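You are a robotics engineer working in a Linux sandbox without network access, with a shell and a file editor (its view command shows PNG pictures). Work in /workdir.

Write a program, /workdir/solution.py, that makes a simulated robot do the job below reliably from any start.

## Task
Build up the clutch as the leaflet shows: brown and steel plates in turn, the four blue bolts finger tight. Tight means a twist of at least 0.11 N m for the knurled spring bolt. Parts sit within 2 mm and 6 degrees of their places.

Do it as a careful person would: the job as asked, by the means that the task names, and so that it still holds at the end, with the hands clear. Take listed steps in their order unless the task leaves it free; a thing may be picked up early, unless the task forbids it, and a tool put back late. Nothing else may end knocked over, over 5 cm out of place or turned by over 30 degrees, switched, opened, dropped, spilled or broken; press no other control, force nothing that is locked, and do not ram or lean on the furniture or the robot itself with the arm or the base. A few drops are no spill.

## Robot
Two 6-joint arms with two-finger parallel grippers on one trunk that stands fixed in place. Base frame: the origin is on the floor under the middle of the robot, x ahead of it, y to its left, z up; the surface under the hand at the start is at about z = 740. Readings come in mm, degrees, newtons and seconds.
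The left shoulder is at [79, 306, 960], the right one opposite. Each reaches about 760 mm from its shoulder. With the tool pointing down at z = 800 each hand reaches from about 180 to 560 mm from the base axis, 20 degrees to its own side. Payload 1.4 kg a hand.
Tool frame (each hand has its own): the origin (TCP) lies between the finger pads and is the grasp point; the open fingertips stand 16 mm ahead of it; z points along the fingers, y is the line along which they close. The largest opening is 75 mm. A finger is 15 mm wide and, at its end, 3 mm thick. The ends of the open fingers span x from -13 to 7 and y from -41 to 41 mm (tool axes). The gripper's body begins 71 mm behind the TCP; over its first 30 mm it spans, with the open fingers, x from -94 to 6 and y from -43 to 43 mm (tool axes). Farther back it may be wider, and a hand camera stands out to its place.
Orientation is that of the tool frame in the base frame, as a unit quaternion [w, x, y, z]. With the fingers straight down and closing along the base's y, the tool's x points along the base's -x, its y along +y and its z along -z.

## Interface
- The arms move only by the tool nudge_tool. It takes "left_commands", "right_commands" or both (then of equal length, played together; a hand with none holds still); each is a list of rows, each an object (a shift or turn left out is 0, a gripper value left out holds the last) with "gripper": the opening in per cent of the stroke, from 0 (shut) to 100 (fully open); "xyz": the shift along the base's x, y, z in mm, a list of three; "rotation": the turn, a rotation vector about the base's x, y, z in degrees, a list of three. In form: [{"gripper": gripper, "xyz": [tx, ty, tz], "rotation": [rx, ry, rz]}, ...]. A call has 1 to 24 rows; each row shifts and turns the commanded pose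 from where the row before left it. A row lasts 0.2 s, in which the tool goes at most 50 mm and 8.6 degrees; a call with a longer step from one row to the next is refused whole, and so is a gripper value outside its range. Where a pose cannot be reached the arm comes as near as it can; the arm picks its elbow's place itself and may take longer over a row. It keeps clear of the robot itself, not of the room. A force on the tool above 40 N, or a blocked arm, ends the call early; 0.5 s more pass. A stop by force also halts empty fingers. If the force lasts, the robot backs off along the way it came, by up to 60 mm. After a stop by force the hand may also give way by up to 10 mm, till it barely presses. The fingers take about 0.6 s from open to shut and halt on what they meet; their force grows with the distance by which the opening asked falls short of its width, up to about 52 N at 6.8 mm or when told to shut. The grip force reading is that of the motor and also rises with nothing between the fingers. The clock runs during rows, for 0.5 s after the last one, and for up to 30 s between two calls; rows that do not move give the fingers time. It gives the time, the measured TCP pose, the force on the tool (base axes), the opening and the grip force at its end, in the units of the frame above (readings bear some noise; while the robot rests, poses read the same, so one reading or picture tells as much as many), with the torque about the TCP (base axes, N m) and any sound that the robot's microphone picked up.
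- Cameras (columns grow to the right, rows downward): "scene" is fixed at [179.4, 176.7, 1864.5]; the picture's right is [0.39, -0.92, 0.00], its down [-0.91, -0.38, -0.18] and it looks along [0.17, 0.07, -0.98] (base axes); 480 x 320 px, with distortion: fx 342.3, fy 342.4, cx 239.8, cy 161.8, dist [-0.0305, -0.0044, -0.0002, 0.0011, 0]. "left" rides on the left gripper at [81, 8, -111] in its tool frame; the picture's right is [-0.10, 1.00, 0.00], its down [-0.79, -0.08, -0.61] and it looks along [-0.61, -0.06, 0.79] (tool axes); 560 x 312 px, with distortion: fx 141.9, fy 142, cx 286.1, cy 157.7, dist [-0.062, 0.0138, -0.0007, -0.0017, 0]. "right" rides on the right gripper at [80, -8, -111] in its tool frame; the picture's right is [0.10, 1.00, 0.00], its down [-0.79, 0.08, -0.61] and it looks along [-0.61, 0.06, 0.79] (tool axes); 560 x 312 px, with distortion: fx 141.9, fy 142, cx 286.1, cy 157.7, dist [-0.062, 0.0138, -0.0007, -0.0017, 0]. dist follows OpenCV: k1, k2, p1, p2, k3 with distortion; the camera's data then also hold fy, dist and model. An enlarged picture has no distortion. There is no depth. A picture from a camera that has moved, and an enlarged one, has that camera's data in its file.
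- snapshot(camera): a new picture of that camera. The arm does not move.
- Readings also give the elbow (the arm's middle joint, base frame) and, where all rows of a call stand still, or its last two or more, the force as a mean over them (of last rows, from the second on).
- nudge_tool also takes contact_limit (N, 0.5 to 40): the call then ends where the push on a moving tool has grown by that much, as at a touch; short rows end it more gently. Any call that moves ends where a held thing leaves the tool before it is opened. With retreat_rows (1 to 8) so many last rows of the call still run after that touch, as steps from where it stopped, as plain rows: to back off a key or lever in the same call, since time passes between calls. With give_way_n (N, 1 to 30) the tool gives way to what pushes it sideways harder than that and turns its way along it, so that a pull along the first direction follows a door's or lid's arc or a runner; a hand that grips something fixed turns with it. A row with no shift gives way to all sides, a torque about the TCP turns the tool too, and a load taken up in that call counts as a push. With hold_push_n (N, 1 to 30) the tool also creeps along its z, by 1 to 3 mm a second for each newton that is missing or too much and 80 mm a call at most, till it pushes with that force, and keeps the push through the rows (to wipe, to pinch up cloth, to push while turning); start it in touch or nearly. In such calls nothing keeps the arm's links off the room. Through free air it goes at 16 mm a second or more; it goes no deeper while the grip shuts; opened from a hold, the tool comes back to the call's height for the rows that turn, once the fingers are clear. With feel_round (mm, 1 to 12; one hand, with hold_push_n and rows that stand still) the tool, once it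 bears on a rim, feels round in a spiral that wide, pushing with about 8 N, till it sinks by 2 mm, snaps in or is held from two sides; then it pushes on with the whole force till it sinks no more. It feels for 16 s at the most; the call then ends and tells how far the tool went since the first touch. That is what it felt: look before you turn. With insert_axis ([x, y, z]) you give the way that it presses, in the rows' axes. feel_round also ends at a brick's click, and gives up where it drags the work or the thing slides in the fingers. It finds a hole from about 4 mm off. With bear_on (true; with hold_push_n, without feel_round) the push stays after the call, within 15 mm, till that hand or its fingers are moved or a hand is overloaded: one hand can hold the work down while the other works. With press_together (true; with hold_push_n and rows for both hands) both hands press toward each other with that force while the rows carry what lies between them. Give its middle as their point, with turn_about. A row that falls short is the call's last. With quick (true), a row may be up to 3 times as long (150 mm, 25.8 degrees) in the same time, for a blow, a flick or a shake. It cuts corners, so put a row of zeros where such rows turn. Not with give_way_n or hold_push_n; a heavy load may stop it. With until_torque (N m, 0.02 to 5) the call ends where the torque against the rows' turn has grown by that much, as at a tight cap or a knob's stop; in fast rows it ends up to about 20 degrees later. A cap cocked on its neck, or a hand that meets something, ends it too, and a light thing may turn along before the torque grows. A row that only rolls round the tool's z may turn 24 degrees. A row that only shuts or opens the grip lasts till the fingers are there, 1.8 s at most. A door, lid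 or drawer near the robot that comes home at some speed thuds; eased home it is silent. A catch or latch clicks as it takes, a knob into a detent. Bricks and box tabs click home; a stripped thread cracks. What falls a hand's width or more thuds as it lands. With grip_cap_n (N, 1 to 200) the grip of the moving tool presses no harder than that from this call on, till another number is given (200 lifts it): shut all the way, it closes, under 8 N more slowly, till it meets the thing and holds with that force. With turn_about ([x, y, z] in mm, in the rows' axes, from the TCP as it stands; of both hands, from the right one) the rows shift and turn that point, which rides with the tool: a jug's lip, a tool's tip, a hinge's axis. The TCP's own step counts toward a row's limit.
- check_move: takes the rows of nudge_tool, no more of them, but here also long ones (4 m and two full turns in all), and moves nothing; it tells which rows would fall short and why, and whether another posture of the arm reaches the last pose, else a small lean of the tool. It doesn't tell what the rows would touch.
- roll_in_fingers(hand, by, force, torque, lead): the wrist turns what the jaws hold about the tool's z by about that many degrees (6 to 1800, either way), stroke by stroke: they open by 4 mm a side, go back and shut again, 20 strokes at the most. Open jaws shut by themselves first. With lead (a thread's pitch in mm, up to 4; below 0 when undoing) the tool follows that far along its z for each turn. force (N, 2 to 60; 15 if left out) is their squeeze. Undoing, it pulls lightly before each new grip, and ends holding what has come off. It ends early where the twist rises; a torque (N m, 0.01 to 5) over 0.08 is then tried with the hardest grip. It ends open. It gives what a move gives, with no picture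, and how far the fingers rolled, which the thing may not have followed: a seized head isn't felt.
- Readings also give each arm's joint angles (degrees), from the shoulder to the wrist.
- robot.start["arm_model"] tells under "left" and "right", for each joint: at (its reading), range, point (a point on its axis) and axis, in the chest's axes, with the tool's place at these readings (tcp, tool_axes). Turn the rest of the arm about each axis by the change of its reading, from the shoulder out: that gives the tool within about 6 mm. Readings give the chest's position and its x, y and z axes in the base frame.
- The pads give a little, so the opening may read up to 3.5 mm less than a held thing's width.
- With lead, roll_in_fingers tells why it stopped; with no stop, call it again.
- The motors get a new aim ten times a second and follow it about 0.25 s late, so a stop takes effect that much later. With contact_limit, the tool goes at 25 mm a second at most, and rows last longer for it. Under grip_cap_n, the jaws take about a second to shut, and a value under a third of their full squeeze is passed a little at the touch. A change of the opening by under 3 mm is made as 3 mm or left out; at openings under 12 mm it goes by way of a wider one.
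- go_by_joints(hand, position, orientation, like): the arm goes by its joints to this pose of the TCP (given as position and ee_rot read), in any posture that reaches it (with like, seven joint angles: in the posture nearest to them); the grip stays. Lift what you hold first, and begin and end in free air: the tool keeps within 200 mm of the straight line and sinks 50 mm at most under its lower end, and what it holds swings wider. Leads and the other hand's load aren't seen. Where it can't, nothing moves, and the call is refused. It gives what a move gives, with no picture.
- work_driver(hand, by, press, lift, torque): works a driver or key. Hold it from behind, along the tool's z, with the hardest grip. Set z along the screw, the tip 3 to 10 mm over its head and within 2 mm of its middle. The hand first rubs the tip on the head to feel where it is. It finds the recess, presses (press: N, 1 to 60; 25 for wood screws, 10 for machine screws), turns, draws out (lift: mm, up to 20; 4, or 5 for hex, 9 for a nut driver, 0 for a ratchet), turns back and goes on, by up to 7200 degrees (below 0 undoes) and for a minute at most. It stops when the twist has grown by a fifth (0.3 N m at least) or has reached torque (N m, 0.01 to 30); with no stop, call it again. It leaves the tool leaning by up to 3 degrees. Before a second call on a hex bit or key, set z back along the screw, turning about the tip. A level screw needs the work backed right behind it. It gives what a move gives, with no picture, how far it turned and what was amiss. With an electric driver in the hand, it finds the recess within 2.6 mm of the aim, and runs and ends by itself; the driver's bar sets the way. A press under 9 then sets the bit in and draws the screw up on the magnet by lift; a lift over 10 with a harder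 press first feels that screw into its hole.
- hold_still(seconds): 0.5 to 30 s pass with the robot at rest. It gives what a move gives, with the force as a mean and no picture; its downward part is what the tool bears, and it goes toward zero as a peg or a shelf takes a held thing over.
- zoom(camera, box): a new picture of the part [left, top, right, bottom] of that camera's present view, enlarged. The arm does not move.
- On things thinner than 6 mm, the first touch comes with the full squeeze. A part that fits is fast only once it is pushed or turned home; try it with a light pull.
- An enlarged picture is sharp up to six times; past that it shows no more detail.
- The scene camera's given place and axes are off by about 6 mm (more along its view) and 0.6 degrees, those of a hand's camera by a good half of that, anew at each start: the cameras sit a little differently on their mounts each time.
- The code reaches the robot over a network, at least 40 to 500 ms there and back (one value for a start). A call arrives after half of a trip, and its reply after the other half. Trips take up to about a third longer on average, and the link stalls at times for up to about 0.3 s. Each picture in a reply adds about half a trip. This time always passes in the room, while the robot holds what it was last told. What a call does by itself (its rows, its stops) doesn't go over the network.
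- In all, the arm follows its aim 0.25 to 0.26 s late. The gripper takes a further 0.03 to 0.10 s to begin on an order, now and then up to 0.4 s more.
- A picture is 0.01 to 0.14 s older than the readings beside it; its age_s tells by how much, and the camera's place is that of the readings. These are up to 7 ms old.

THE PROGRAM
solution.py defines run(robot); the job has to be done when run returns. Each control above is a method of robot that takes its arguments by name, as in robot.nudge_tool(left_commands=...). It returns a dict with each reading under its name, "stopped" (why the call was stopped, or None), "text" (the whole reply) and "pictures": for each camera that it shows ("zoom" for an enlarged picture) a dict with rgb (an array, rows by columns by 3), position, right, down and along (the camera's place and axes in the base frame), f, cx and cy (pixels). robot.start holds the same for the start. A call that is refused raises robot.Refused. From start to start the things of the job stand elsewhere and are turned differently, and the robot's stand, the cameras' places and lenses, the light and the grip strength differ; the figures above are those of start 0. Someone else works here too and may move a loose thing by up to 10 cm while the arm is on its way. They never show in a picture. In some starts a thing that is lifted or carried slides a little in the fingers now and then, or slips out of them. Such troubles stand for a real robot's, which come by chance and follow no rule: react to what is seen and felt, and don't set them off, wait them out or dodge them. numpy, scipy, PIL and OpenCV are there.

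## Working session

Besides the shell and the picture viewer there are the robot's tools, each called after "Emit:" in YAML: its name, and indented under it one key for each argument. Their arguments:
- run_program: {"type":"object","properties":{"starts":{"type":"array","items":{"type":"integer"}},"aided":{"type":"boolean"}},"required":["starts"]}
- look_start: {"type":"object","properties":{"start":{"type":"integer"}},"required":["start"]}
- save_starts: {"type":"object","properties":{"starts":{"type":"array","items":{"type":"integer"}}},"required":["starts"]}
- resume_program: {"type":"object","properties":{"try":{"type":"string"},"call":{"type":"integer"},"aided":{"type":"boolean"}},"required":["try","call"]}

Start 0 reads:
t: 0.0
left_position: [299.3, 398.1, 1006.5]
left_ee_rot: [-0.002, -0.005, 1.0, 0.004]
left_wrist_force: [-0.1, -0.4, 0.0]
left_moment: [-0.02, -0.04, 0.01]
left_opening: 75.1
left_finger_force: 0.0
left_joint angles: [-19.0, 6.3, 0.0, 91.9, 81.8, 90.4, -18.4]
left_elbow: [105.9, 316.1, 1222.0]
right_position: [273.2, -3.6, 969.8]
right_ee_rot: [-0.001, -0.005, 1.0, 0.006]
right_wrist_force: [0.2, -0.2, -0.1]
right_moment: [0.06, 0.02, 0.06]
right_opening: 75.1
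right_finger_force: 0.2
right_joint angles: [48.9, 26.7, 0.0, 73.8, 79.0, 89.5, 48.3]
right_elbow: [151.1, -196.0, 1196.0]
chest position: [-0.0, -0.0, 960.2]
chest axes: [[1.0, 0.0, 0.0], [0.0, 1.0, 0.0], [0.0, 0.0, 1.0]]
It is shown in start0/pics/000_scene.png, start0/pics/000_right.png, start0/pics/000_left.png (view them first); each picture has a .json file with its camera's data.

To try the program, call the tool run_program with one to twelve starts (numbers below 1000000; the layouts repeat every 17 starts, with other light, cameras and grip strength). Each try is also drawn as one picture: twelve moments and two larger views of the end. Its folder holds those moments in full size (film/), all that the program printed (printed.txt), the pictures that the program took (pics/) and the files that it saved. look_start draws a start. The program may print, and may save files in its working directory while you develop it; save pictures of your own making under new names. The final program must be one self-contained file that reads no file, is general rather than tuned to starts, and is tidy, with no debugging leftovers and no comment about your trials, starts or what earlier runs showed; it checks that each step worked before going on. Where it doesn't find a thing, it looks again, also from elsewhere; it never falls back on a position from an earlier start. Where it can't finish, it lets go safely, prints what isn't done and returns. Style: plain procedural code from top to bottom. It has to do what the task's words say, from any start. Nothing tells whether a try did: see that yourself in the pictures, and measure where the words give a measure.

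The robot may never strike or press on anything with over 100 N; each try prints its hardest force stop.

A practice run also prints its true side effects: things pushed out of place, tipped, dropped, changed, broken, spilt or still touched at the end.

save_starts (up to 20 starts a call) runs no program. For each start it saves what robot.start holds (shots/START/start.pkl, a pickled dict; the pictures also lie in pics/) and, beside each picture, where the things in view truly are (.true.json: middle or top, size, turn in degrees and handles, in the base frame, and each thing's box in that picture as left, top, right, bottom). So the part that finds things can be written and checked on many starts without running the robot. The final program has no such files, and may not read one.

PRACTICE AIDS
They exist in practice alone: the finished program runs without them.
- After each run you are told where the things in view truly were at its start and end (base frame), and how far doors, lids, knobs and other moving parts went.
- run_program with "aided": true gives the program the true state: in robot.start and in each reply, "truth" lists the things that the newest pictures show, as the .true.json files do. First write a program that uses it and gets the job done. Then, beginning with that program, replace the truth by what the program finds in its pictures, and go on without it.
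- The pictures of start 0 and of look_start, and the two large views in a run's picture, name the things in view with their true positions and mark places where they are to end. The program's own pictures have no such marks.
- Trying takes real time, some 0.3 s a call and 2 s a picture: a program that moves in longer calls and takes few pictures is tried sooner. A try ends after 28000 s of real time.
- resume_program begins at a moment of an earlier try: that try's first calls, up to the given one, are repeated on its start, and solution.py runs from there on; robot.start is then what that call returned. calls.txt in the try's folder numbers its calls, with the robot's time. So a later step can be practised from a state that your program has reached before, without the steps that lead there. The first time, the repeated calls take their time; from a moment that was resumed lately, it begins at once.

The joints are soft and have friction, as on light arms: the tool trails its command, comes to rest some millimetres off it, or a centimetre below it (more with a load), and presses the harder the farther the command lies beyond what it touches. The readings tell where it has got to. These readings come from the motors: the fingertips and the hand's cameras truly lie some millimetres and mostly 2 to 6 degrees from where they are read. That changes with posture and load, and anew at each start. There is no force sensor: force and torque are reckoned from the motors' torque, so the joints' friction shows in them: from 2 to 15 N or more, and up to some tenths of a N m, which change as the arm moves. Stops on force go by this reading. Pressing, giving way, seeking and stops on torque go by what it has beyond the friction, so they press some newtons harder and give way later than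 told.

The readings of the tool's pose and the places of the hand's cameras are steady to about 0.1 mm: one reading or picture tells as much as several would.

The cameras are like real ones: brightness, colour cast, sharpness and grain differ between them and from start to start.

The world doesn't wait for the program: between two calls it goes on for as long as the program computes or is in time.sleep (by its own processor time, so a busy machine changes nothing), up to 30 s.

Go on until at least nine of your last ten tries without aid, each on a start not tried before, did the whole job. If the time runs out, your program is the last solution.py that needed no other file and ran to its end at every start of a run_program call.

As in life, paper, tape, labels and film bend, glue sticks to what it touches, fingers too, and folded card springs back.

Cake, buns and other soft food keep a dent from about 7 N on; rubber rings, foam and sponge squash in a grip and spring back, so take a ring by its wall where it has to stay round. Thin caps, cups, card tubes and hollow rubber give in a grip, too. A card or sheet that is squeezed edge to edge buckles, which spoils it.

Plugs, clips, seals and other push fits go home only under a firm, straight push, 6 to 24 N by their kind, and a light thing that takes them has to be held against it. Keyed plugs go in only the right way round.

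```bash
cd /workdir; ls -laR . | head -50; cat start0/pics/*.json; nproc; free -g; python3 -V; pip list 2>/dev/null
```

```text
.:
total 16
drwxr-xr-x  4 agent agent 4096 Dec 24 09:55 .
drwxr-xr-x 22 root  root  4096 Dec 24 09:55 ..
drwxr-xr-x  2 agent agent 4096 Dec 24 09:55 pics
drwxr-xr-x  3 agent agent 4096 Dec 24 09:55 start0

./pics:
total 8
drwxr-xr-x 2 agent agent 4096 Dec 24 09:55 .
drwxr-xr-x 4 agent agent 4096 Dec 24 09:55 ..

./start0:
total 12
drwxr-xr-x 3 agent agent 4096 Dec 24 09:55 .
drwxr-xr-x 4 agent agent 4096 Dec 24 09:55 ..
drwxr-xr-x 2 agent agent 4096 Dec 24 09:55 pics

./start0/pics:
total 792
drwxr-xr-x 2 agent agent   4096 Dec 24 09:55 .
drwxr-xr-x 3 agent agent   4096 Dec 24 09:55 ..
-rw-r--r-- 1 agent agent    275 Jan  1  1970 000_left.json
-rw-r--r-- 1 agent agent 256985 Jan  1  1970 000_left.png
-rw-r--r-- 1 agent agent    274 Jan  1  1970 000_right.json
-rw-r--r-- 1 agent agent 280217 Jan  1  1970 000_right.png
-rw-r--r-- 1 agent agent    275 Jan  1  1970 000_scene.json
-rw-r--r-- 1 agent agent 247948 Jan  1  1970 000_scene.png
{"position": [219.6, 403.9, 1117.9], "right": [0.0883, 0.9961, 0.0068], "down": [0.7887, -0.0741, 0.6103], "along": [0.6084, -0.0485, -0.7921], "f": 141.9, "cx": 286.1, "cy": 157.7, "fy": 142.0, "dist": [-0.062, 0.0138, -0.0007, -0.0017, 0], "model": "radial", "age_s": 0.08}{"position": [191.7, -13.1, 1080.3], "right": [-0.1068, 0.9942, 0.0123], "down": [0.7863, 0.0769, 0.613], "along": [0.6085, 0.0751, -0.7899], "f": 141.9, "cx": 286.1, "cy": 157.7, "fy": 142.0, "dist": [-0.062, 0.0138, -0.0007, -0.0017, 0], "model": "radial", "age_s": 0.081}{"position": [179.4, 176.7, 1864.5], "right": [0.3873, -0.9219, 0.0], "down": [-0.9063, -0.3807, -0.1837], "along": [0.1694, 0.0712, -0.983], "f": 342.3, "cx": 239.8, "cy": 161.8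, "fy": 342.4, "dist": [-0.0305, -0.0044, -0.0002, 0.0011, 0], "model": "radial", "age_s": 0.093}2
               total        used        free      shared  buff/cache   available
Mem:               3           0           3           0           0           3
Swap:              0           0           0
Python 3.13.15
```

View /workdir/start0/pics/000_scene.png

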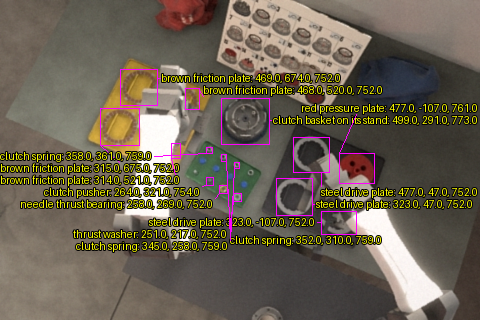

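View /workdir/start0/pics/000_right.png

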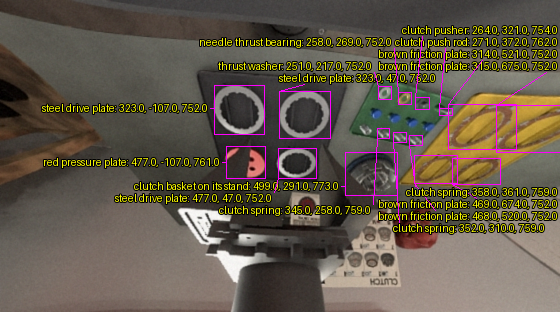

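View /workdir/start0/pics/000_left.png

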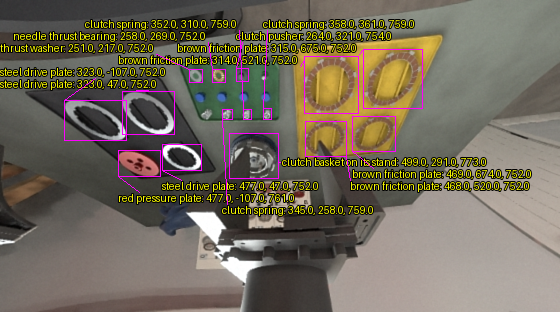

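Emit:
save_starts:
  starts: [0,1,2,3,4,5,6,7,8,9,10,11,12,13,14,15,16]

```text
shots/0: start.pkl, pics/000_scene.true.json, pics/000_right.true.json, pics/000_left.true.json
shots/1: start.pkl, pics/000_scene.true.json, pics/000_right.true.json, pics/000_left.true.json
shots/2: start.pkl, pics/000_scene.true.json, pics/000_right.true.json, pics/000_left.true.json
shots/3: start.pkl, pics/000_scene.true.json, pics/000_right.true.json, pics/000_left.true.json
shots/4: start.pkl, pics/000_scene.true.json, pics/000_right.true.json, pics/000_left.true.json
shots/5: start.pkl, pics/000_scene.true.json, pics/000_right.true.json, pics/000_left.true.json
shots/6: start.pkl, pics/000_scene.true.json, pics/000_right.true.json, pics/000_left.true.json
shots/7: start.pkl, pics/000_scene.true.json, pics/000_right.true.json, pics/000_left.true.json
shots/8: start.pkl, pics/000_scene.true.json, pics/000_right.true.json, pics/000_left.true.json
shots/9: start.pkl, pics/000_scene.true.json, pics/000_right.true.json, pics/000_left.true.json
shots/10: start.pkl, pics/000_scene.true.json, pics/000_right.true.json, pics/000_left.true.json
shots/11: start.pkl, pics/000_scene.true.json, pics/000_right.true.json, pics/000_left.true.json
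shots/12: start.pkl, pics/000_scene.true.json, pics/000_right.true.json, pics/000_left.true.json
shots/13: start.pkl, pics/000_scene.true.json, pics/000_right.true.json, pics/000_left.true.json
shots/14: start.pkl, pics/000_scene.true.json, pics/000_right.true.json, pics/000_left.true.json
shots/15: start.pkl, pics/000_scene.true.json, pics/000_right.true.json, pics/000_left.true.json
shots/16: start.pkl, pics/000_scene.true.json, pics/000_right.true.json, pics/000_left.true.json
```

Emit:
look_start:
  start: 1

```text
t: 0.0
left_position: [328.5, 222.4, 968.8]
left_ee_rot: [0.004, 0.004, 1.0, 0.003]
left_wrist_force: [-0.6, 0.9, 0.1]
left_moment: [-0.02, -0.04, -0.04]
left_opening: 75.0
left_finger_force: 0.0
left_joint angles: [14.3, 10.6, 0.0, 95.4, 73.6, 90.4, 13.7]
left_elbow: [126.1, 283.0, 1219.0]
right_position: [323.5, -90.2, 969.2]
right_ee_rot: [0.005, -0.004, 1.0, 0.001]
right_wrist_force: [0.0, 1.1, -1.0]
right_moment: [-0.01, 0.01, -0.02]
right_opening: 75.0
right_finger_force: 0.1
right_joint angles: [34.5, 21.7, 0.0, 80.9, 76.8, 90.2, 34.0]
right_elbow: [157.1, -233.0, 1204.9]
chest position: [0.1, -0.0, 959.8]
chest axes: [[1.0, 0.0004, 0.0], [-0.0004, 1.0, 0.0], [0.0, 0.0, 1.0]]
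pictures: runs/002_start1/pics/000_scene.png, runs/002_start1/pics/000_right.png, runs/002_start1/pics/000_left.png
```

```bash
cd /workdir; ls -R shots/0 runs; cat shots/0/pics/000_scene.true.json; echo; python3 -c "
import pickle
d=pickle.load(open('shots/0/start.pkl','rb'))
for k,v in d.items():
    if k=='pictures':
        for c,p in v.items(): print(c,{a:(b if a!='rgb' else b.shape) for a,b in p.items()})
    else: print(k,':',repr(v))
"; python3 -c "import cv2,scipy,numpy,PIL;print(cv2.__version__,scipy.__version__,numpy.__version__,PIL.__version__)"; python3 -c "import matplotlib"; python3 -c "import torch"; which gcc g++ cc
```

```text
runs:
002_start1

runs/002_start1:
pics

runs/002_start1/pics:
000_left.json
000_left.png
000_right.json
000_right.png
000_scene.json
000_scene.png

shots/0:
pics
start.pkl

shots/0/pics:
000_left.json
000_left.png
000_left.true.json
000_right.json
000_right.png
000_right.true.json
000_scene.json
000_scene.png
000_scene.true.json
{"time_s": 0.0, "things": [{"name": "clutch basket on its stand", "centre": [499.0, 291.0, 773.0], "size": [160.0, 160.0, 66.0], "yaw": -92.0, "tilt": 0, "foot_top_z": [740.0, 806.0], "box": [221, 98, 269, 144]}, {"name": "brown friction plate", "centre": [469.0, 674.0, 752.0], "size": [130.0, 130.0, 3.0], "yaw": -68.0, "tilt": 0, "foot_top_z": [751.0, 754.0], "box": [120, 69, 157, 105]}, {"name": "steel drive plate", "centre": [477.0, 47.0, 752.0], "size": [118.0, 118.0, 2.0], "yaw": -90.0, "tilt": 0, "foot_top_z": [751.0, 753.0], "box": [293, 137, 329, 172]}, {"name": "brown friction plate", "centre": [468.0, 520.0, 752.0], "size": [130.0, 130.0, 3.0], "yaw": -68.0, "tilt": 0, "foot_top_z": [751.0, 754.0], "box": [185, 88, 199, 109]}, {"name": "steel drive plate", "centre": [323.0, 47.0, 752.0], "size":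 [118.0, 118.0, 2.0], "yaw": -90.0, "tilt": 0, "foot_top_z": [751.0, 753.0], "box": [276, 178, 312, 215]}, {"name": "brown friction plate", "centre": [315.0, 675.0, 752.0], "size": [130.0, 130.0, 3.0], "yaw": -68.0, "tilt": 0, "foot_top_z": [751.0, 754.0], "box": [100, 108, 139, 145]}, {"name": "steel drive plate", "centre": [323.0, -107.0, 752.0], "size": [118.0, 118.0, 2.0], "yaw": -90.0, "tilt": 0, "foot_top_z": [751.0, 753.0], "box": [321, 211, 356, 234]}, {"name": "brown friction plate", "centre": [314.0, 521.0, 752.0], "size": [130.0, 130.0, 3.0], "yaw": -68.0, "tilt": 0, "foot_top_z": [751.0, 754.0], "box": [171, 143, 180, 158]}, {"name": "clutch push rod", "centre": [271.0, 372.0, 762.0], "size": [8.0, 8.0, 36.0], "yaw": -97.0, "tilt": 0, "foot_top_z": [744.0, 780.0]}, {"name": "clutch pusher", "centre": [264.0, 321.0, 754.0], "size": [26.0, 26.0, 21.0], "yaw": -97.0, "tilt": 0, "foot_top_z": [744.0, 765.0], "box": [206, 177, 213, 185]}, {"name": "needle thrust bearing", "centre": [258.0, 269.0, 752.0], "size": [26.0, 26.0, 2.0], "yaw": -97.0, "tilt": 0, "foot_top_z": [751.0, 753.0], "box": [219, 185, 227, 193]}, {"name": "thrust washer", "centre": [251.0, 217.0, 752.0], "size": [26.0, 26.0, 2.0], "yaw": -97.0, "tilt": 0, "foot_top_z": [751.0, 752.0], "box": [233, 193, 241, 201]}, {"name": "red pressure plate", "centre": [477.0, -107.0, 761.0], "size": [116.0, 116.0, 34.0], "yaw": -90.0, "tilt": 0, "foot_top_z": [744.0, 778.0], "box": [339, 153, 374, 183]}, {"name": "clutch spring", "centre": [358.0, 361.0, 759.0], "size": [17.0, 17.0, 30.0], "yaw": -97.0, "tilt": 0, "foot_top_z": [744.0, 774.0], "box": [206, 147, 212, 153]}, {"name": "clutch spring", "centre": [352.0, 310.0, 759.0], "size": [17.0, 17.0, 30.0], "yaw": -97.0, "tilt": 0, "foot_top_z": [744.0, 774.0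], "box": [221, 154, 226, 161]}, {"name": "clutch spring", "centre": [345.0, 258.0, 759.0], "size": [17.0, 17.0, 30.0], "yaw": -97.0, "tilt": 0, "foot_top_z": [744.0, 774.0], "box": [234, 162, 239, 168]}]}
stopped : None
text : 't: 0.0\nleft_position: [299.3, 398.1, 1006.5]\nleft_ee_rot: [-0.002, -0.005, 1.0, 0.004]\nleft_wrist_force: [-0.1, -0.4, 0.0]\nleft_moment: [-0.02, -0.04, 0.01]\nleft_opening: 75.1\nleft_finger_force: 0.0\nleft_joint angles: [-19.0, 6.3, 0.0, 91.9, 81.8, 90.4, -18.4]\nleft_elbow: [105.9, 316.1, 1222.0]\nright_position: [273.2, -3.6, 969.8]\nright_ee_rot: [-0.001, -0.005, 1.0, 0.006]\nright_wrist_force: [0.2, -0.2, -0.1]\nright_moment: [0.06, 0.02, 0.06]\nright_opening: 75.1\nright_finger_force: 0.2\nright_joint angles: [48.9, 26.7, 0.0, 73.8, 79.0, 89.5, 48.3]\nright_elbow: [151.1, -196.0, 1196.0]\nchest position: [-0.0, -0.0, 960.2]\nchest axes: [[1.0, 0.0, 0.0], [0.0, 1.0, 0.0], [0.0, 0.0, 1.0]]'
t : 0.0
left_position : [299.3, 398.1, 1006.5]
left_ee_rot : [-0.002, -0.005, 1.0, 0.004]
left_wrist_force : [-0.1, -0.4, 0.0]
left_moment : [-0.02, -0.04, 0.01]
left_opening : 75.1
left_finger_force : 0.0
left_joint angles : [-19.0, 6.3, 0.0, 91.9, 81.8, 90.4, -18.4]
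left_elbow : [105.9, 316.1, 1222.0]
right_position : [273.2, -3.6, 969.8]
right_ee_rot : [-0.001, -0.005, 1.0, 0.006]
right_wrist_force : [0.2, -0.2, -0.1]
right_moment : [0.06, 0.02, 0.06]
right_opening : 75.1
right_finger_force : 0.2
right_joint angles : [48.9, 26.7, 0.0, 73.8, 79.0, 89.5, 48.3]
right_elbow : [151.1, -196.0, 1196.0]
chest position : [-0.0, -0.0, 960.2]
chest axes : [[1.0, 0.0, 0.0], [0.0, 1.0, 0.0], [0.0, 0.0, 1.0]]
scene {'position': array([ 179.4,  176.7, 1864.5]), 'right': array([ 0.3873, -0.9219,  0.    ]), 'down': array([-0.9063, -0.3807, -0.1837]), 'along': array([ 0.1694,  0.0712, -0.983 ]), 'f': 342.3, 'cx': 239.8, 'cy': 161.8, 'fy': 342.4, 'dist': array([-0.0305, -0.0044, -0.0002,  0.0011,  0.    ]), 'model': 'radial', 'age_s': 0.093, 'rgb': (320, 480, 3)}
right {'position': array([ 191.7,  -13.1, 1080.3]), 'right': array([-0.1068,  0.9942,  0.0123]), 'down': array([0.7863, 0.0769, 0.613 ]), 'along': array([ 0.6085,  0.0751, -0.7899]), 'f': 141.9, 'cx': 286.1, 'cy': 157.7, 'fy': 142.0, 'dist': array([-0.062 ,  0.0138, -0.0007, -0.0017,  0.    ]), 'model': 'radial', 'age_s': 0.081, 'rgb': (312, 560, 3)}
left {'position': array([ 219.6,  403.9, 1117.9]), 'right': array([0.0883, 0.9961, 0.0068]), 'down': array([ 0.7887, -0.0741,  0.6103]), 'along': array([ 0.6084, -0.0485, -0.7921]), 'f': 141.9, 'cx': 286.1, 'cy': 157.7, 'fy': 142.0, 'dist': array([-0.062 ,  0.0138, -0.0007, -0.0017,  0.    ]), 'model': 'radial', 'age_s': 0.08, 'rgb': (312, 560, 3)}
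arm_model : {'left': {'at': [-18.96, 6.33, 0.0, 91.9, 81.79, 90.43, -18.37], 'range': [[-148.0, 173.0], [-88.0, 118.0], [0.0, 0.0], [2.0, 175.0], [-88.0, 88.0], [2.0, 178.0], [-118.0, 118.0]], 'point': [[60.0, 300.0, -40.9], [78.9, 306.5, 0.0], [78.9, 306.5, 0.0], [106.4, 315.9, 262.4], [343.9, 397.5, 286.7], [381.2, 410.4, 212.7], [343.7, 397.8, 177.4]], 'axis': [[0.0, 0.0, -1.0], [-0.3249, 0.9457, 0.0], [0.0, 0.0, 0.0], [-0.3249, 0.9457, 0.0], [-0.3249, 0.9457, 0.0], [0.9457, 0.3249, -0.0004], [0.0028, -0.007, 1.0]], 'slides': [False, False, False, False, False, False, False], 'tcp': [299.4, 398.2, 46.5], 'tool_axes': [[-0.9999, -0.0103, 0.0027], [-0.0103, 0.9999, 0.007], [-0.0028, 0.007, -1.0]]}, 'right': {'at': [48.88, 26.72, 0.0, 73.83, 78.97, 89.47, 48.28], 'range': [[-148.0, 173.0], [-88.0, 118.0], [0.0, 0.0], [2.0, 175.0], [-88.0, 88.0], [2.0, 178.0], [-118.0, 118.0]], 'point': [[60.0, -300.0, -40.9], [73.1, -284.9, 0.0], [73.1, -284.9, 0.0], [151.2, -195.5, 235.8], [316.8, -5.8, 250.0], [343.2, 24.4, 176.3], [317.2, -4.9, 140.7]], 'axis': [[0.0, 0.0, 1.0], [-0.7533, 0.6577, 0.0], [0.0, 0.0, 0.0], [-0.7533, 0.6577, 0.0], [-0.7533, 0.6577, 0.0], [-0.6576, -0.7533, -0.0085], [-0.0014, 0.0125, -0.9999]], 'slides': [False, False, False, False, False, False, False], 'tcp': [273.0, -3.7, 9.7], 'tool_axes': [[-0.9999, -0.0104, 0.0013], [-0.0104, 0.9999, 0.0125], [-0.0014, 0.0125, -0.9999]]}}
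4.12.0 1.16.1 2.3.5 12.3.0Traceback (most recent call last):
  File "<string>", line 1, in <module>
    import matplotlib
ModuleNotFoundError: No module named 'matplotlib'
Traceback (most recent call last):
  File "<string>", line 1, in <module>
    import torch
ModuleNotFoundError: No module named 'torch'
which: no gcc in (/usr/local/sbin:/usr/local/bin:/usr/sbin:/usr/bin:/sbin:/bin)
which: no g++ in (/usr/local/sbin:/usr/local/bin:/usr/sbin:/usr/bin:/sbin:/bin)
which: no cc in (/usr/local/sbin:/usr/local/bin:/usr/sbin:/usr/bin:/sbin:/bin)
```

```bash
cd /workdir; cat > /tmp/m.py <<'E'
import pickle,numpy as np,cv2,json
ims=[]
for s in range(17):
    d=pickle.load(open(f'shots/{s}/start.pkl','rb'))
    im=d['pictures']['scene']['rgb'][:,:,::-1].copy()
    cv2.putText(im,str(s),(5,20),0,0.7,(0,255,255),2)
    ims.append(im)
ims.append(ims[0]*0)
cv2.imwrite('/tmp/a.png',np.vstack([np.hstack(ims[i*3:i*3+3]) for i in range(3)]))
cv2.imwrite('/tmp/b.png',np.vstack([np.hstack(ims[i*3:i*3+3]) for i in range(3,6)]))
for s in range(17):
    th={}
    for c in ['scene','left','right']:
        for t in json.load(open(f'shots/{s}/pics/000_{c}.true.json'))['things']:
            th[(t['name'],tuple(t['centre']))]=t
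    d=pickle.load(open(f'shots/{s}/start.pkl','rb'))
    print('---',s,d['left_position'],d['right_position'],d['pictures']['scene']['position'], d['chest position'])
    for k in sorted(th):
        t=th[k]
        if s<2 or 'basket' in t['name'] : print('  ',t['name'],t['centre'],t['size'],t['yaw'],t['foot_top_z'],{a:b for a,b in t.items() if a not in('name','centre','size','yaw','foot_top_z','box','tilt')})
E
python3 /tmp/m.py
```

```text
--- 0 [299.3, 398.1, 1006.5] [273.2, -3.6, 969.8] [ 179.4  176.7 1864.5] [-0.0, -0.0, 960.2]
   brown friction plate [314.0, 521.0, 752.0] [130.0, 130.0, 3.0] -68.0 [751.0, 754.0] {}
   brown friction plate [315.0, 675.0, 752.0] [130.0, 130.0, 3.0] -68.0 [751.0, 754.0] {}
   brown friction plate [468.0, 520.0, 752.0] [130.0, 130.0, 3.0] -68.0 [751.0, 754.0] {}
   brown friction plate [469.0, 674.0, 752.0] [130.0, 130.0, 3.0] -68.0 [751.0, 754.0] {}
   clutch basket on its stand [499.0, 291.0, 773.0] [160.0, 160.0, 66.0] -92.0 [740.0, 806.0] {}
   clutch push rod [271.0, 372.0, 762.0] [8.0, 8.0, 36.0] -97.0 [744.0, 780.0] {}
   clutch pusher [264.0, 321.0, 754.0] [26.0, 26.0, 21.0] -97.0 [744.0, 765.0] {}
   clutch spring [345.0, 258.0, 759.0] [17.0, 17.0, 30.0] -97.0 [744.0, 774.0] {}
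   clutch spring [352.0, 310.0, 759.0] [17.0, 17.0, 30.0] -97.0 [744.0, 774.0] {}
   clutch spring [358.0, 361.0, 759.0] [17.0, 17.0, 30.0] -97.0 [744.0, 774.0] {}
   needle thrust bearing [258.0, 269.0, 752.0] [26.0, 26.0, 2.0] -97.0 [751.0, 753.0] {}
   red pressure plate [477.0, -107.0, 761.0] [116.0, 116.0, 34.0] -90.0 [744.0, 778.0] {}
   steel drive plate [323.0, -107.0, 752.0] [118.0, 118.0, 2.0] -90.0 [751.0, 753.0] {}
   steel drive plate [323.0, 47.0, 752.0] [118.0, 118.0, 2.0] -90.0 [751.0, 753.0] {}
   steel drive plate [477.0, 47.0, 752.0] [118.0, 118.0, 2.0] -90.0 [751.0, 753.0] {}
   thrust washer [251.0, 217.0, 752.0] [26.0, 26.0, 2.0] -97.0 [751.0, 752.0] {}
--- 1 [328.5, 222.4, 968.8] [323.5, -90.2, 969.2] [ 188.7  113.2 1860.5] [0.1, -0.0, 959.8]
   brown friction plate [331.0, 418.0, 752.0] [130.0, 130.0, 3.0] -70.0 [751.0, 754.0] {}
   brown friction plate [337.0, 572.0, 752.0] [130.0, 130.0, 3.0] -70.0 [751.0, 754.0] {}
   brown friction plate [485.0, 412.0, 752.0] [130.0, 130.0, 3.0] -70.0 [751.0, 754.0] {}
   brown friction plate [491.0, 566.0, 752.0] [130.0, 130.0, 3.0] -70.0 [751.0, 754.0] {}
   clutch basket on its stand [501.0, 162.0, 773.0] [160.0, 160.0, 66.0] -91.0 [740.0, 806.0] {}
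   clutch push rod [256.0, 269.0, 762.0] [8.0, 8.0, 36.0] -90.0 [744.0, 780.0] {}
   clutch pusher [256.0, 217.0, 754.0] [26.0, 26.0, 21.0] -90.0 [744.0, 765.0] {}
   clutch spring [344.0, 181.0, 759.0] [17.0, 17.0, 30.0] 113.0 [744.0, 774.0] {}
   clutch spring [344.0, 217.0, 759.0] [17.0, 17.0, 30.0] -90.0 [744.0, 774.0] {}
   clutch spring [344.0, 269.0, 759.0] [17.0, 17.0, 30.0] -90.0 [744.0, 774.0] {}
   needle thrust bearing [256.0, 165.0, 752.0] [26.0, 26.0, 2.0] -90.0 [751.0, 753.0] {}
   red pressure plate [455.0, -188.0, 761.0] [116.0, 116.0, 34.0] 89.0 [744.0, 778.0] {}
   steel drive plate [323.0, -207.0, 752.0] [118.0, 118.0, 2.0] -90.0 [751.0, 753.0] {}
   steel drive plate [323.0, -53.0, 752.0] [118.0, 118.0, 2.0] -90.0 [751.0, 753.0] {}
   steel drive plate [477.0, -53.0, 752.0] [118.0, 118.0, 2.0] -90.0 [751.0, 753.0] {}
   thrust washer [256.0, 113.0, 752.0] [26.0, 26.0, 2.0] -90.0 [751.0, 752.0] {}
--- 2 [268.7, 449.9, 1020.9] [309.0, -127.3, 991.9] [ 278.7  103.4 1867.1] [0.2, -0.1, 960.0]
   clutch basket on its stand [590.0, 79.0, 773.0] [160.0, 160.0, 66.0] -92.0 [740.0, 806.0] {}
--- 3 [368.4, 209.2, 969.1] [319.8, -96.2, 969.2] [  25.6  101.5 1829. ] [0.0, -0.0, 959.9]
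   clutch basket on its stand [502.0, 132.0, 773.0] [160.0, 160.0, 66.0] -97.0 [740.0, 806.0] {}
--- 4 [345.9, 194.1, 970.0] [261.5, -82.4, 1000.5] [ 327.5   33.3 1888.1] [-0.0, 0.1, 960.1]
   clutch basket on its stand [669.0, 135.0, 773.0] [160.0, 160.0, 66.0] 176.0 [740.0, 806.0] {}
--- 5 [353.2, 266.2, 968.6] [273.9, 2.0, 969.9] [ 182.9  115.6 1871.6] [-0.0, 0.2, 959.8]
   clutch basket on its stand [491.0, 241.0, 773.0] [160.0, 160.0, 66.0] -81.0 [740.0, 806.0] {}
--- 6 [206.8, 513.2, 968.0] [272.9, -4.2, 969.8] [ 208.5  161.8 1849.5] [0.0, 0.0, 959.8]
   clutch basket on its stand [536.0, 234.0, 773.0] [160.0, 160.0, 66.0] -83.0 [740.0, 806.0] {}
--- 7 [301.6, 144.2, 969.1] [321.6, -90.9, 969.4] [ 102.1 1003.5 1142. ] [0.1, 0.0, 960.1]
   clutch basket on its stand [548.0, 131.0, 773.0] [160.0, 160.0, 66.0] -82.0 [740.0, 806.0] {}
--- 8 [335.2, 212.4, 968.8] [267.8, -64.7, 1007.6] [ 162.4  152.1 1841.5] [0.0, -0.0, 960.1]
   clutch basket on its stand [526.0, 137.0, 773.0] [160.0, 160.0, 66.0] -88.0 [740.0, 806.0] {}
--- 9 [236.3, 487.5, 1006.6] [266.7, -66.8, 969.3] [ 261.8  -64.  1856.3] [-0.0, -0.1, 959.9]
   clutch basket on its stand [586.0, 149.0, 773.0] [160.0, 160.0, 66.0] -82.0 [740.0, 806.0] {}
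--- 10 [308.8, 127.7, 1001.8] [308.3, -129.2, 970.1] [ 241.1 1285.  1559.1] [0.2, 0.0, 959.9]
   clutch basket on its stand [507.0, 105.0, 773.0] [160.0, 160.0, 66.0] -93.0 [740.0, 806.0] {}
--- 11 [339.8, 276.1, 990.5] [272.5, -31.4, 997.3] [ 120.2   52.  1837.2] [0.0, 0.1, 960.2]
   clutch basket on its stand [497.0, 172.0, 773.0] [160.0, 160.0, 66.0] -99.0 [740.0, 806.0] {}
--- 12 [302.3, 146.5, 968.8] [321.5, -95.8, 969.3] [  85.1  874.8 1442.4] [-0.2, 0.1, 960.1]
   clutch basket on its stand [501.0, 97.0, 773.0] [160.0, 160.0, 66.0] -75.0 [740.0, 806.0] {}
--- 13 [281.9, 428.2, 1006.6] [318.5, -233.9, 969.0] [ 190.7   82.1 1862.2] [0.0, 0.1, 960.0]
   clutch basket on its stand [534.0, 54.0, 773.0] [160.0, 160.0, 66.0] -83.0 [740.0, 806.0] {}
--- 14 [314.4, 113.7, 970.4] [293.2, -159.2, 1007.7] [ 130.3 -117.3 1855.7] [0.0, 0.0, 960.0]
   clutch basket on its stand [564.0, 12.0, 773.0] [160.0, 160.0, 66.0] 90.0 [740.0, 806.0] {}
--- 15 [249.9, 474.7, 967.5] [306.7, -133.3, 969.2] [ 187.4  200.2 1863. ] [-0.1, -0.1, 960.1]
   clutch basket on its stand [598.0, 157.0, 773.0] [160.0, 160.0, 66.0] -88.0 [740.0, 806.0] {}
--- 16 [279.0, 430.9, 966.9] [302.6, -148.1, 1023.1] [ 279.7  -98.7 1845.2] [-0.1, -0.1, 960.1]
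   clutch basket on its stand [639.0, 27.0, 773.0] [160.0, 160.0, 66.0] -86.0 [740.0, 806.0] {}
```

View /tmp/a.png

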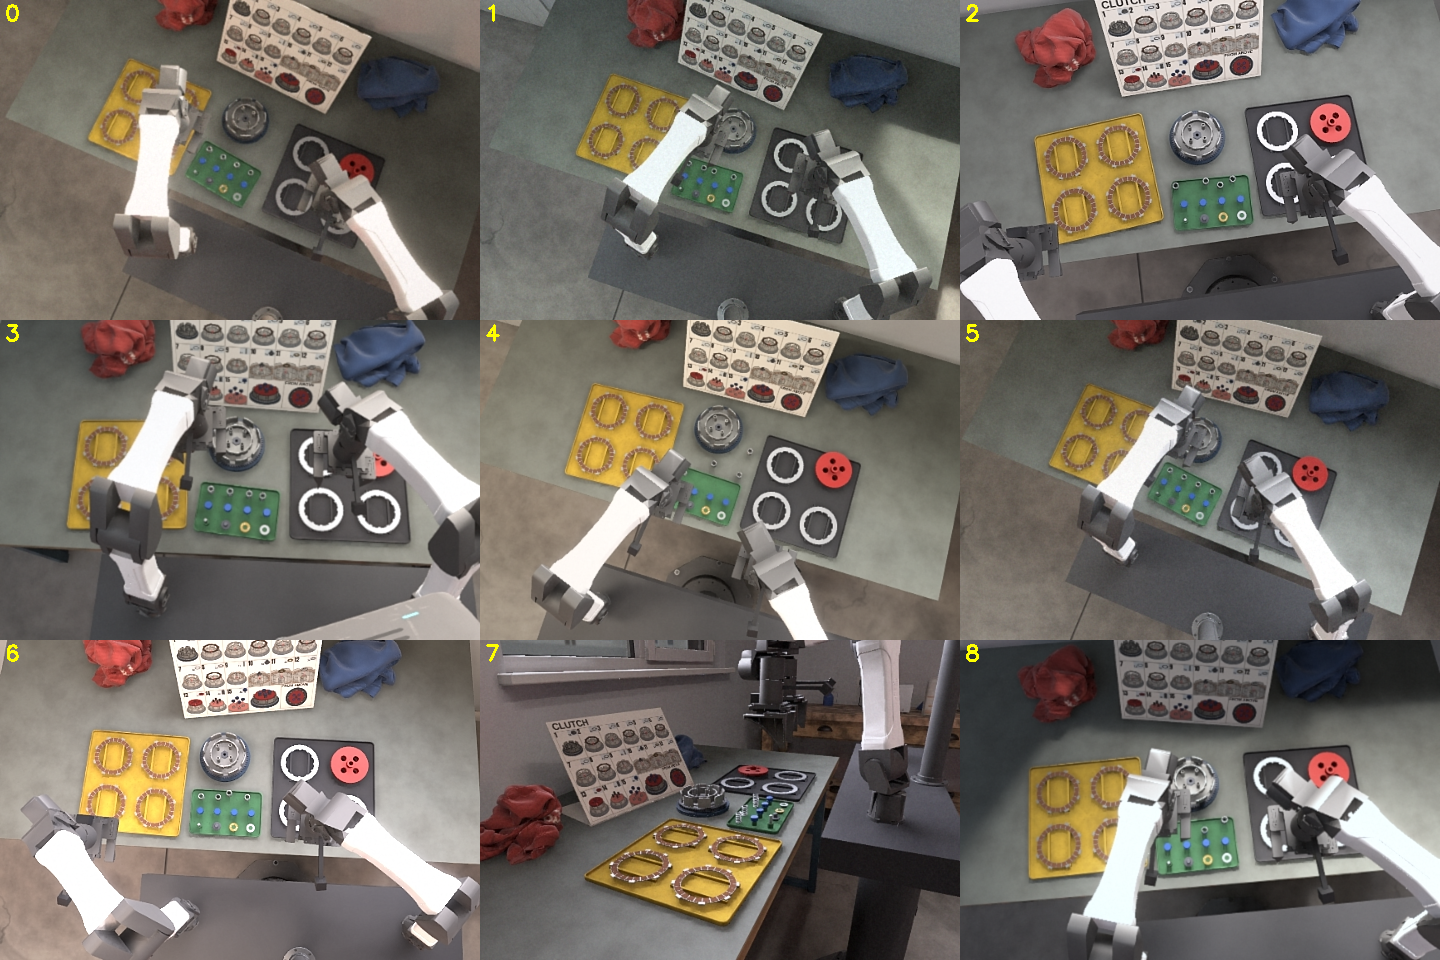

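View /tmp/b.png

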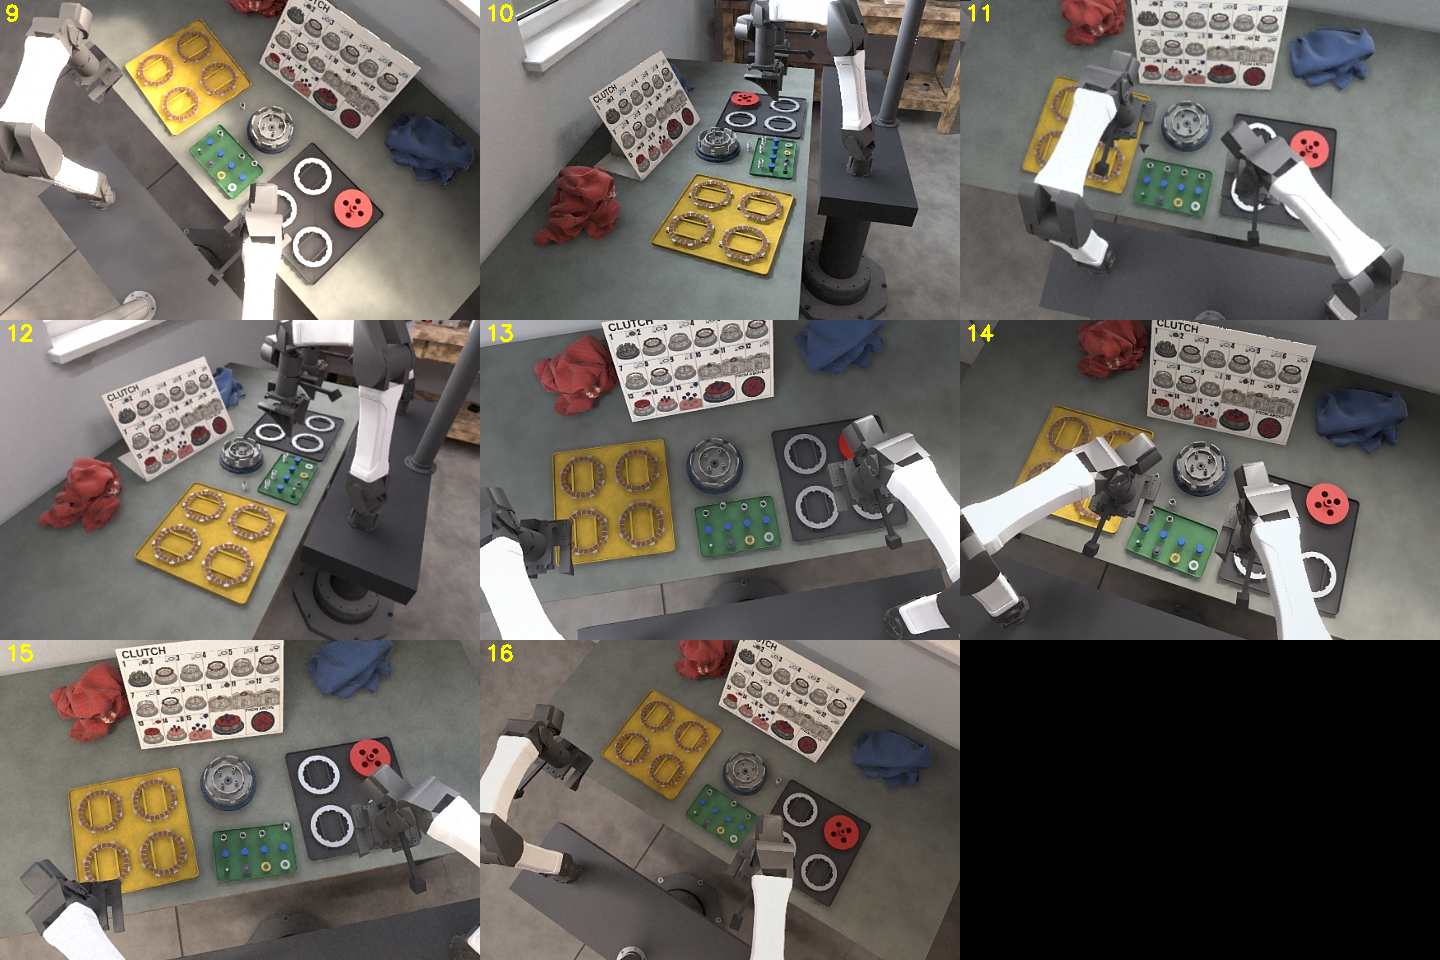

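```bash
cd /workdir; cat > solution.py <<'E'
import numpy as np, cv2, time
def run(robot):
    def sv(r,name):
        p=r['pictures']['zoom']
        print(name,p['rgb'].shape,{k:v for k,v in p.items() if k!='rgb'}, r.get('t'))
        cv2.imwrite(name+'.png',p['rgb'][:,:,::-1])
    r=robot.zoom(camera='scene',box=[60,60,220,190]); sv(r,'leaf')
    print(r['text']); print(r.keys())
    for i,b in enumerate([[60,65,140,125],[130,60,210,120],[70,105,150,165],[140,90,220,150],[85,135,165,195]]):
        sv(robot.zoom(camera='scene',box=b),'leaf%d'%i)
    sv(robot.zoom(camera='scene',box=[180,125,260,185]),'basket')
    sv(robot.zoom(camera='scene',box=[230,140,320,200]),'green')
    sv(robot.zoom(camera='scene',box=[100,170,280,290]),'yellow')
    sv(robot.zoom(camera='scene',box=[220,100,340,170]),'black')
    r=robot.snapshot(camera='left'); print(r['text']); print(r.keys())
E
```

```text
(no output)
```

Emit:
run_program:
  starts: [7]
  aided: true

```text
start 7: the program ran to its end; ended at 5 s after 11 calls; force stops 0; side effects: none; picture: runs/003_start7/film.png
truly, at the start (base frame, mm): clutch basket on its stand middle [548.0, 131.0, 773.0], turned -82.0 degrees; brown friction plate middle [512.0, 496.0, 752.0], turned -70.0 degrees; steel drive plate middle [527.0, -103.0, 752.0], turned -90.0 degrees; brown friction plate middle [506.0, 342.0, 752.0], turned -70.0 degrees; steel drive plate middle [373.0, -103.0, 752.0], turned -90.0 degrees; brown friction plate middle [358.0, 502.0, 752.0], turned -70.0 degrees; steel drive plate middle [373.0, -257.0, 752.0], turned -90.0 degrees; brown friction plate middle [352.0, 348.0, 752.0], turned -70.0 degrees; clutch push rod middle [319.0, 197.0, 762.0], turned -89.0 degrees;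 clutch pusher middle [320.0, 145.0, 754.0], turned -89.0 degrees; needle thrust bearing middle [321.0, 93.0, 752.0], turned -89.0 degrees; thrust washer middle [322.0, 41.0, 752.0], turned -89.0 degrees; red pressure plate middle [517.0, -244.0, 761.0], turned 14.0 degrees; clutch spring middle [407.0, 199.0, 759.0], turned -89.0 degrees; clutch spring middle [408.0, 147.0, 759.0], turned -89.0 degrees; clutch spring middle [399.0, 75.0, 759.0], turned 157.0 degrees
truly, at the end (base frame, mm): clutch basket on its stand middle [548.0, 131.0, 773.0], turned -82.0 degrees; brown friction plate middle [512.0, 496.0, 752.0], turned -70.0 degrees; steel drive plate middle [527.0, -103.0, 752.0], turned -90.0 degrees; brown friction plate middle [506.0, 342.0, 752.0], turned -70.0 degrees; steel drive plate middle [373.0, -103.0, 752.0], turned -90.0 degrees; brown friction plate middle [358.0, 502.0, 752.0], turned -70.0 degrees; steel drive plate middle [373.0, -257.0, 752.0], turned -90.0 degrees; brown friction plate middle [352.0, 348.0, 752.0], turned -70.0 degrees; clutch push rod middle [319.0, 197.0, 762.0], turned -89.0 degrees; clutch pusher middle [320.0, 145.0, 754.0], turned -89.0 degrees; needle thrust bearing middle [321.0, 93.0, 752.0], turned -89.0 degrees; thrust washer middle [322.0, 41.0, 752.0], turned -89.0 degrees; red pressure plate middle [517.0, -244.0, 761.0], turned 14.0 degrees; clutch spring middle [407.0, 199.0, 759.0], turned -89.0 degrees; clutch spring middle [408.0, 147.0, 759.0], turned -89.0 degrees; clutch spring middle [399.0, 75.0, 759.0], turned 157.0 degrees
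eys(['stopped', 'text', '2.43 times; it has an f, cx and cy of its own', 'truth', 'pictures'])
leaf0 (320, 480, 3) {'position': array([ 102.1, 1003.5, 1142. ]), 'right': array([-0.9172, -0.3984,  0.    ]), 'down': array([-0.1446,  0.3328, -0.9318]), 'along': array([ 0.3713, -0.8547, -0.3628]), 'f': 1843.8, 'cx': 980.8, 'cy': 513.8, 'age_s': 0.119} None
leaf1 (320, 480, 3) {'position': array([ 102.1, 1003.5, 1142. ]), 'right': array([-0.9172, -0.3984,  0.    ]), 'down': array([-0.1446,  0.3328, -0.9318]), 'along': array([ 0.3713, -0.8547, -0.3628]), 'f': 1853.8, 'cx': 610.5, 'cy': 540.5, 'age_s': 0.115} None
leaf2 (320, 480, 3) {'position': array([ 102.1, 1003.5, 1142. ]), 'right': array([-0.9172, -0.3984,  0.    ]), 'down': array([-0.1446,  0.3328, -0.9318]), 'along': array([ 0.3713, -0.8547, -0.3628]), 'f': 1856.4, 'cx': 931.3, 'cy': 302.7, 'age_s': 0.111} None
leaf3 (320, 480, 3) {'position': array([ 102.1, 1003.5, 1142. ]), 'right': array([-0.9172, -0.3984,  0.    ]), 'down': array([-0.1446,  0.3328, -0.9318]), 'along': array([ 0.3713, -0.8547, -0.3628]), 'f': 1864.2, 'cx': 558.8, 'cy': 382.3, 'age_s': 0.134} None
leaf4 (320, 480, 3) {'position': array([ 102.1, 1003.5, 1142. ]), 'right': array([-0.9172, -0.3984,  0.    ]), 'down': array([-0.1446,  0.3328, -0.9318]), 'along': array([ 0.3713, -0.8547, -0.3628]), 'f': 1861.5, 'cx': 852.3, 'cy': 142.7, 'age_s': 0.131} None
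basket (320, 480, 3) {'position': array([ 102.1, 1003.5, 1142. ]), 'right': array([-0.9172, -0.3984,  0.    ]), 'down': array([-0.1446,  0.3328, -0.9318]), 'along': array([ 0.3713, -0.8547, -0.3628]), 'f': 1869.3, 'cx': 345.7, 'cy': 196.1, 'age_s': 0.133} None
green (320, 480, 3) {'position': array([ 102.1, 1003.5, 1142. ]), 'right': array([-0.9172, -0.3984,  0.    ]), 'down': array([-0.1446,  0.3328, -0.9318]), 'along': array([ 0.3713, -0.8547, -0.3628]), 'f': 1869.3, 'cx': 52.4, 'cy': 116.2, 'age_s': 0.13} None
yellow (320, 480, 3) {'position': array([ 102.1, 1003.5, 1142. ]), 'right': array([-0.9172, -0.3984,  0.    ]), 'down': array([-0.1446,  0.3328, -0.9318]), 'along': array([ 0.3713, -0.8547, -0.3628]), 'f': 926.3, 'cx': 373.2, 'cy': -21.6, 'age_s': 0.113} None
black (320, 480, 3) {'position': array([ 102.1, 1003.5, 1142. ]), 'right': array([-0.9172, -0.3984,  0.    ]), 'down': array([-0.1446,  0.3328, -0.9318]), 'along': array([ 0.3713, -0.8547, -0.3628]), 'f': 1401.0, 'cx': 79.1, 'cy': 267.0, 'age_s': 0.109} None
taken
dict_keys(['stopped', 'text', 'taken', 'truth', 'pictures'])
```

```bash
cd /workdir; ls -R runs/003_start7; cat runs/003_start7/calls.txt; head -c 1500 runs/003_start7/printed.txt; cat > /tmp/mont.py <<'E'
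import sys,cv2,numpy as np
# usage: mont.py out cols scale files...
out,cols,sc=sys.argv[1],int(sys.argv[2]),float(sys.argv[3])
fs=sys.argv[4:]
ims=[cv2.imread(f) for f in fs]
h=max(i.shape[0] for i in ims); w=max(i.shape[1] for i in ims)
o=[]
for f,i in zip(fs,ims):
    c=np.zeros((h,w,3),np.uint8); c[:i.shape[0],:i.shape[1]]=i
    c=cv2.resize(c,None,fx=sc,fy=sc,interpolation=cv2.INTER_CUBIC if sc>1 else cv2.INTER_AREA)
    cv2.putText(c,f.split('/')[-1][:-4],(3,14),0,0.45,(0,255,255),1)
    o.append(c)
while len(o)%cols: o.append(o[0]*0)
cv2.imwrite(out,np.vstack([np.hstack(o[i:i+cols]) for i in range(0,len(o),cols)]))
E
mkdir -p tools; cp /tmp/mont.py tools/; cd runs/003_start7; python3 /tmp/mont.py /tmp/a.png 3 1.2 $(find . -name 'leaf*.png' | sort) $(find . -name basket.png -o -name green.png -o -name yellow.png)
```

```text
runs/003_start7:
basket.png
black.png
calls.txt
film
film.png
green.png
leaf.png
leaf0.png
leaf1.png
leaf2.png
leaf3.png
leaf4.png
pics
printed.txt
solution.py
yellow.png

runs/003_start7/film:
00_0s.png
01_0s.png
02_0s.png
03_0s.png
04_0s.png
05_0s.png
06_5s.png
07_5s.png
08_5s.png
09_5s.png
10_5s.png
11_5s.png

runs/003_start7/pics:
000_left.json
000_left.png
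000_right.json
000_right.png
000_scene.json
000_scene.png
001_zoom.json
001_zoom.png
002_zoom.json
002_zoom.png
003_zoom.json
003_zoom.png
004_zoom.json
004_zoom.png
005_zoom.json
005_zoom.png
006_zoom.json
006_zoom.png
007_zoom.json
007_zoom.png
008_zoom.json
008_zoom.png
009_zoom.json
009_zoom.png
010_zoom.json
010_zoom.png
011_left.json
011_left.png
1 0.2 s zoom
2 0.6 s zoom
3 1.1 s zoom
4 1.5 s zoom
5 2.0 s zoom
6 2.4 s zoom
7 2.9 s zoom
8 3.3 s zoom
9 3.8 s zoom
10 4.2 s zoom
11 4.6 s snapshot
leaf (320, 480, 3) {'position': array([ 102.1, 1003.5, 1142. ]), 'right': array([-0.9172, -0.3984,  0.    ]), 'down': array([-0.1446,  0.3328, -0.9318]), 'along': array([ 0.3713, -0.8547, -0.3628]), 'f': 854.6, 'cx': 485.7, 'cy': 250.5, 'age_s': 0.112} None
2.43 times; it has an f, cx and cy of its own
dict_keys(['stopped', 'text', '2.43 times; it has an f, cx and cy of its own', 'truth', 'pictures'])
leaf0 (320, 480, 3) {'position': array([ 102.1, 1003.5, 1142. ]), 'right': array([-0.9172, -0.3984,  0.    ]), 'down': array([-0.1446,  0.3328, -0.9318]), 'along': array([ 0.3713, -0.8547, -0.3628]), 'f': 1843.8, 'cx': 980.8, 'cy': 513.8, 'age_s': 0.119} None
leaf1 (320, 480, 3) {'position': array([ 102.1, 1003.5, 1142. ]), 'right': array([-0.9172, -0.3984,  0.    ]), 'down': array([-0.1446,  0.3328, -0.9318]), 'along': array([ 0.3713, -0.8547, -0.3628]), 'f': 1853.8, 'cx': 610.5, 'cy': 540.5, 'age_s': 0.115} None
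leaf2 (320, 480, 3) {'position': array([ 102.1, 1003.5, 1142. ]), 'right': array([-0.9172, -0.3984,  0.    ]), 'down': array([-0.1446,  0.3328, -0.9318]), 'along': array([ 0.3713, -0.8547, -0.3628]), 'f': 1856.4, 'cx': 931.3, 'cy': 302.7, 'age_s': 0.111} None
leaf3 (320, 480, 3) {'position': array([ 102.1, 1003.5, 1142. ]), 'right': array([-0.9172, -0.3984,  0.    ]), 'down': array([-0.1446,  0.3328, -0.9318]), 'along': array([ 0.3713, -0.8547, -0.3628]), 'f': 1864.2, 'cx': 558.8, 'cy': 382.3, 'age_s': 0.134} None
leaf4 (320, 480, 3) {'position': array([ 102.1, 1003.5,
```

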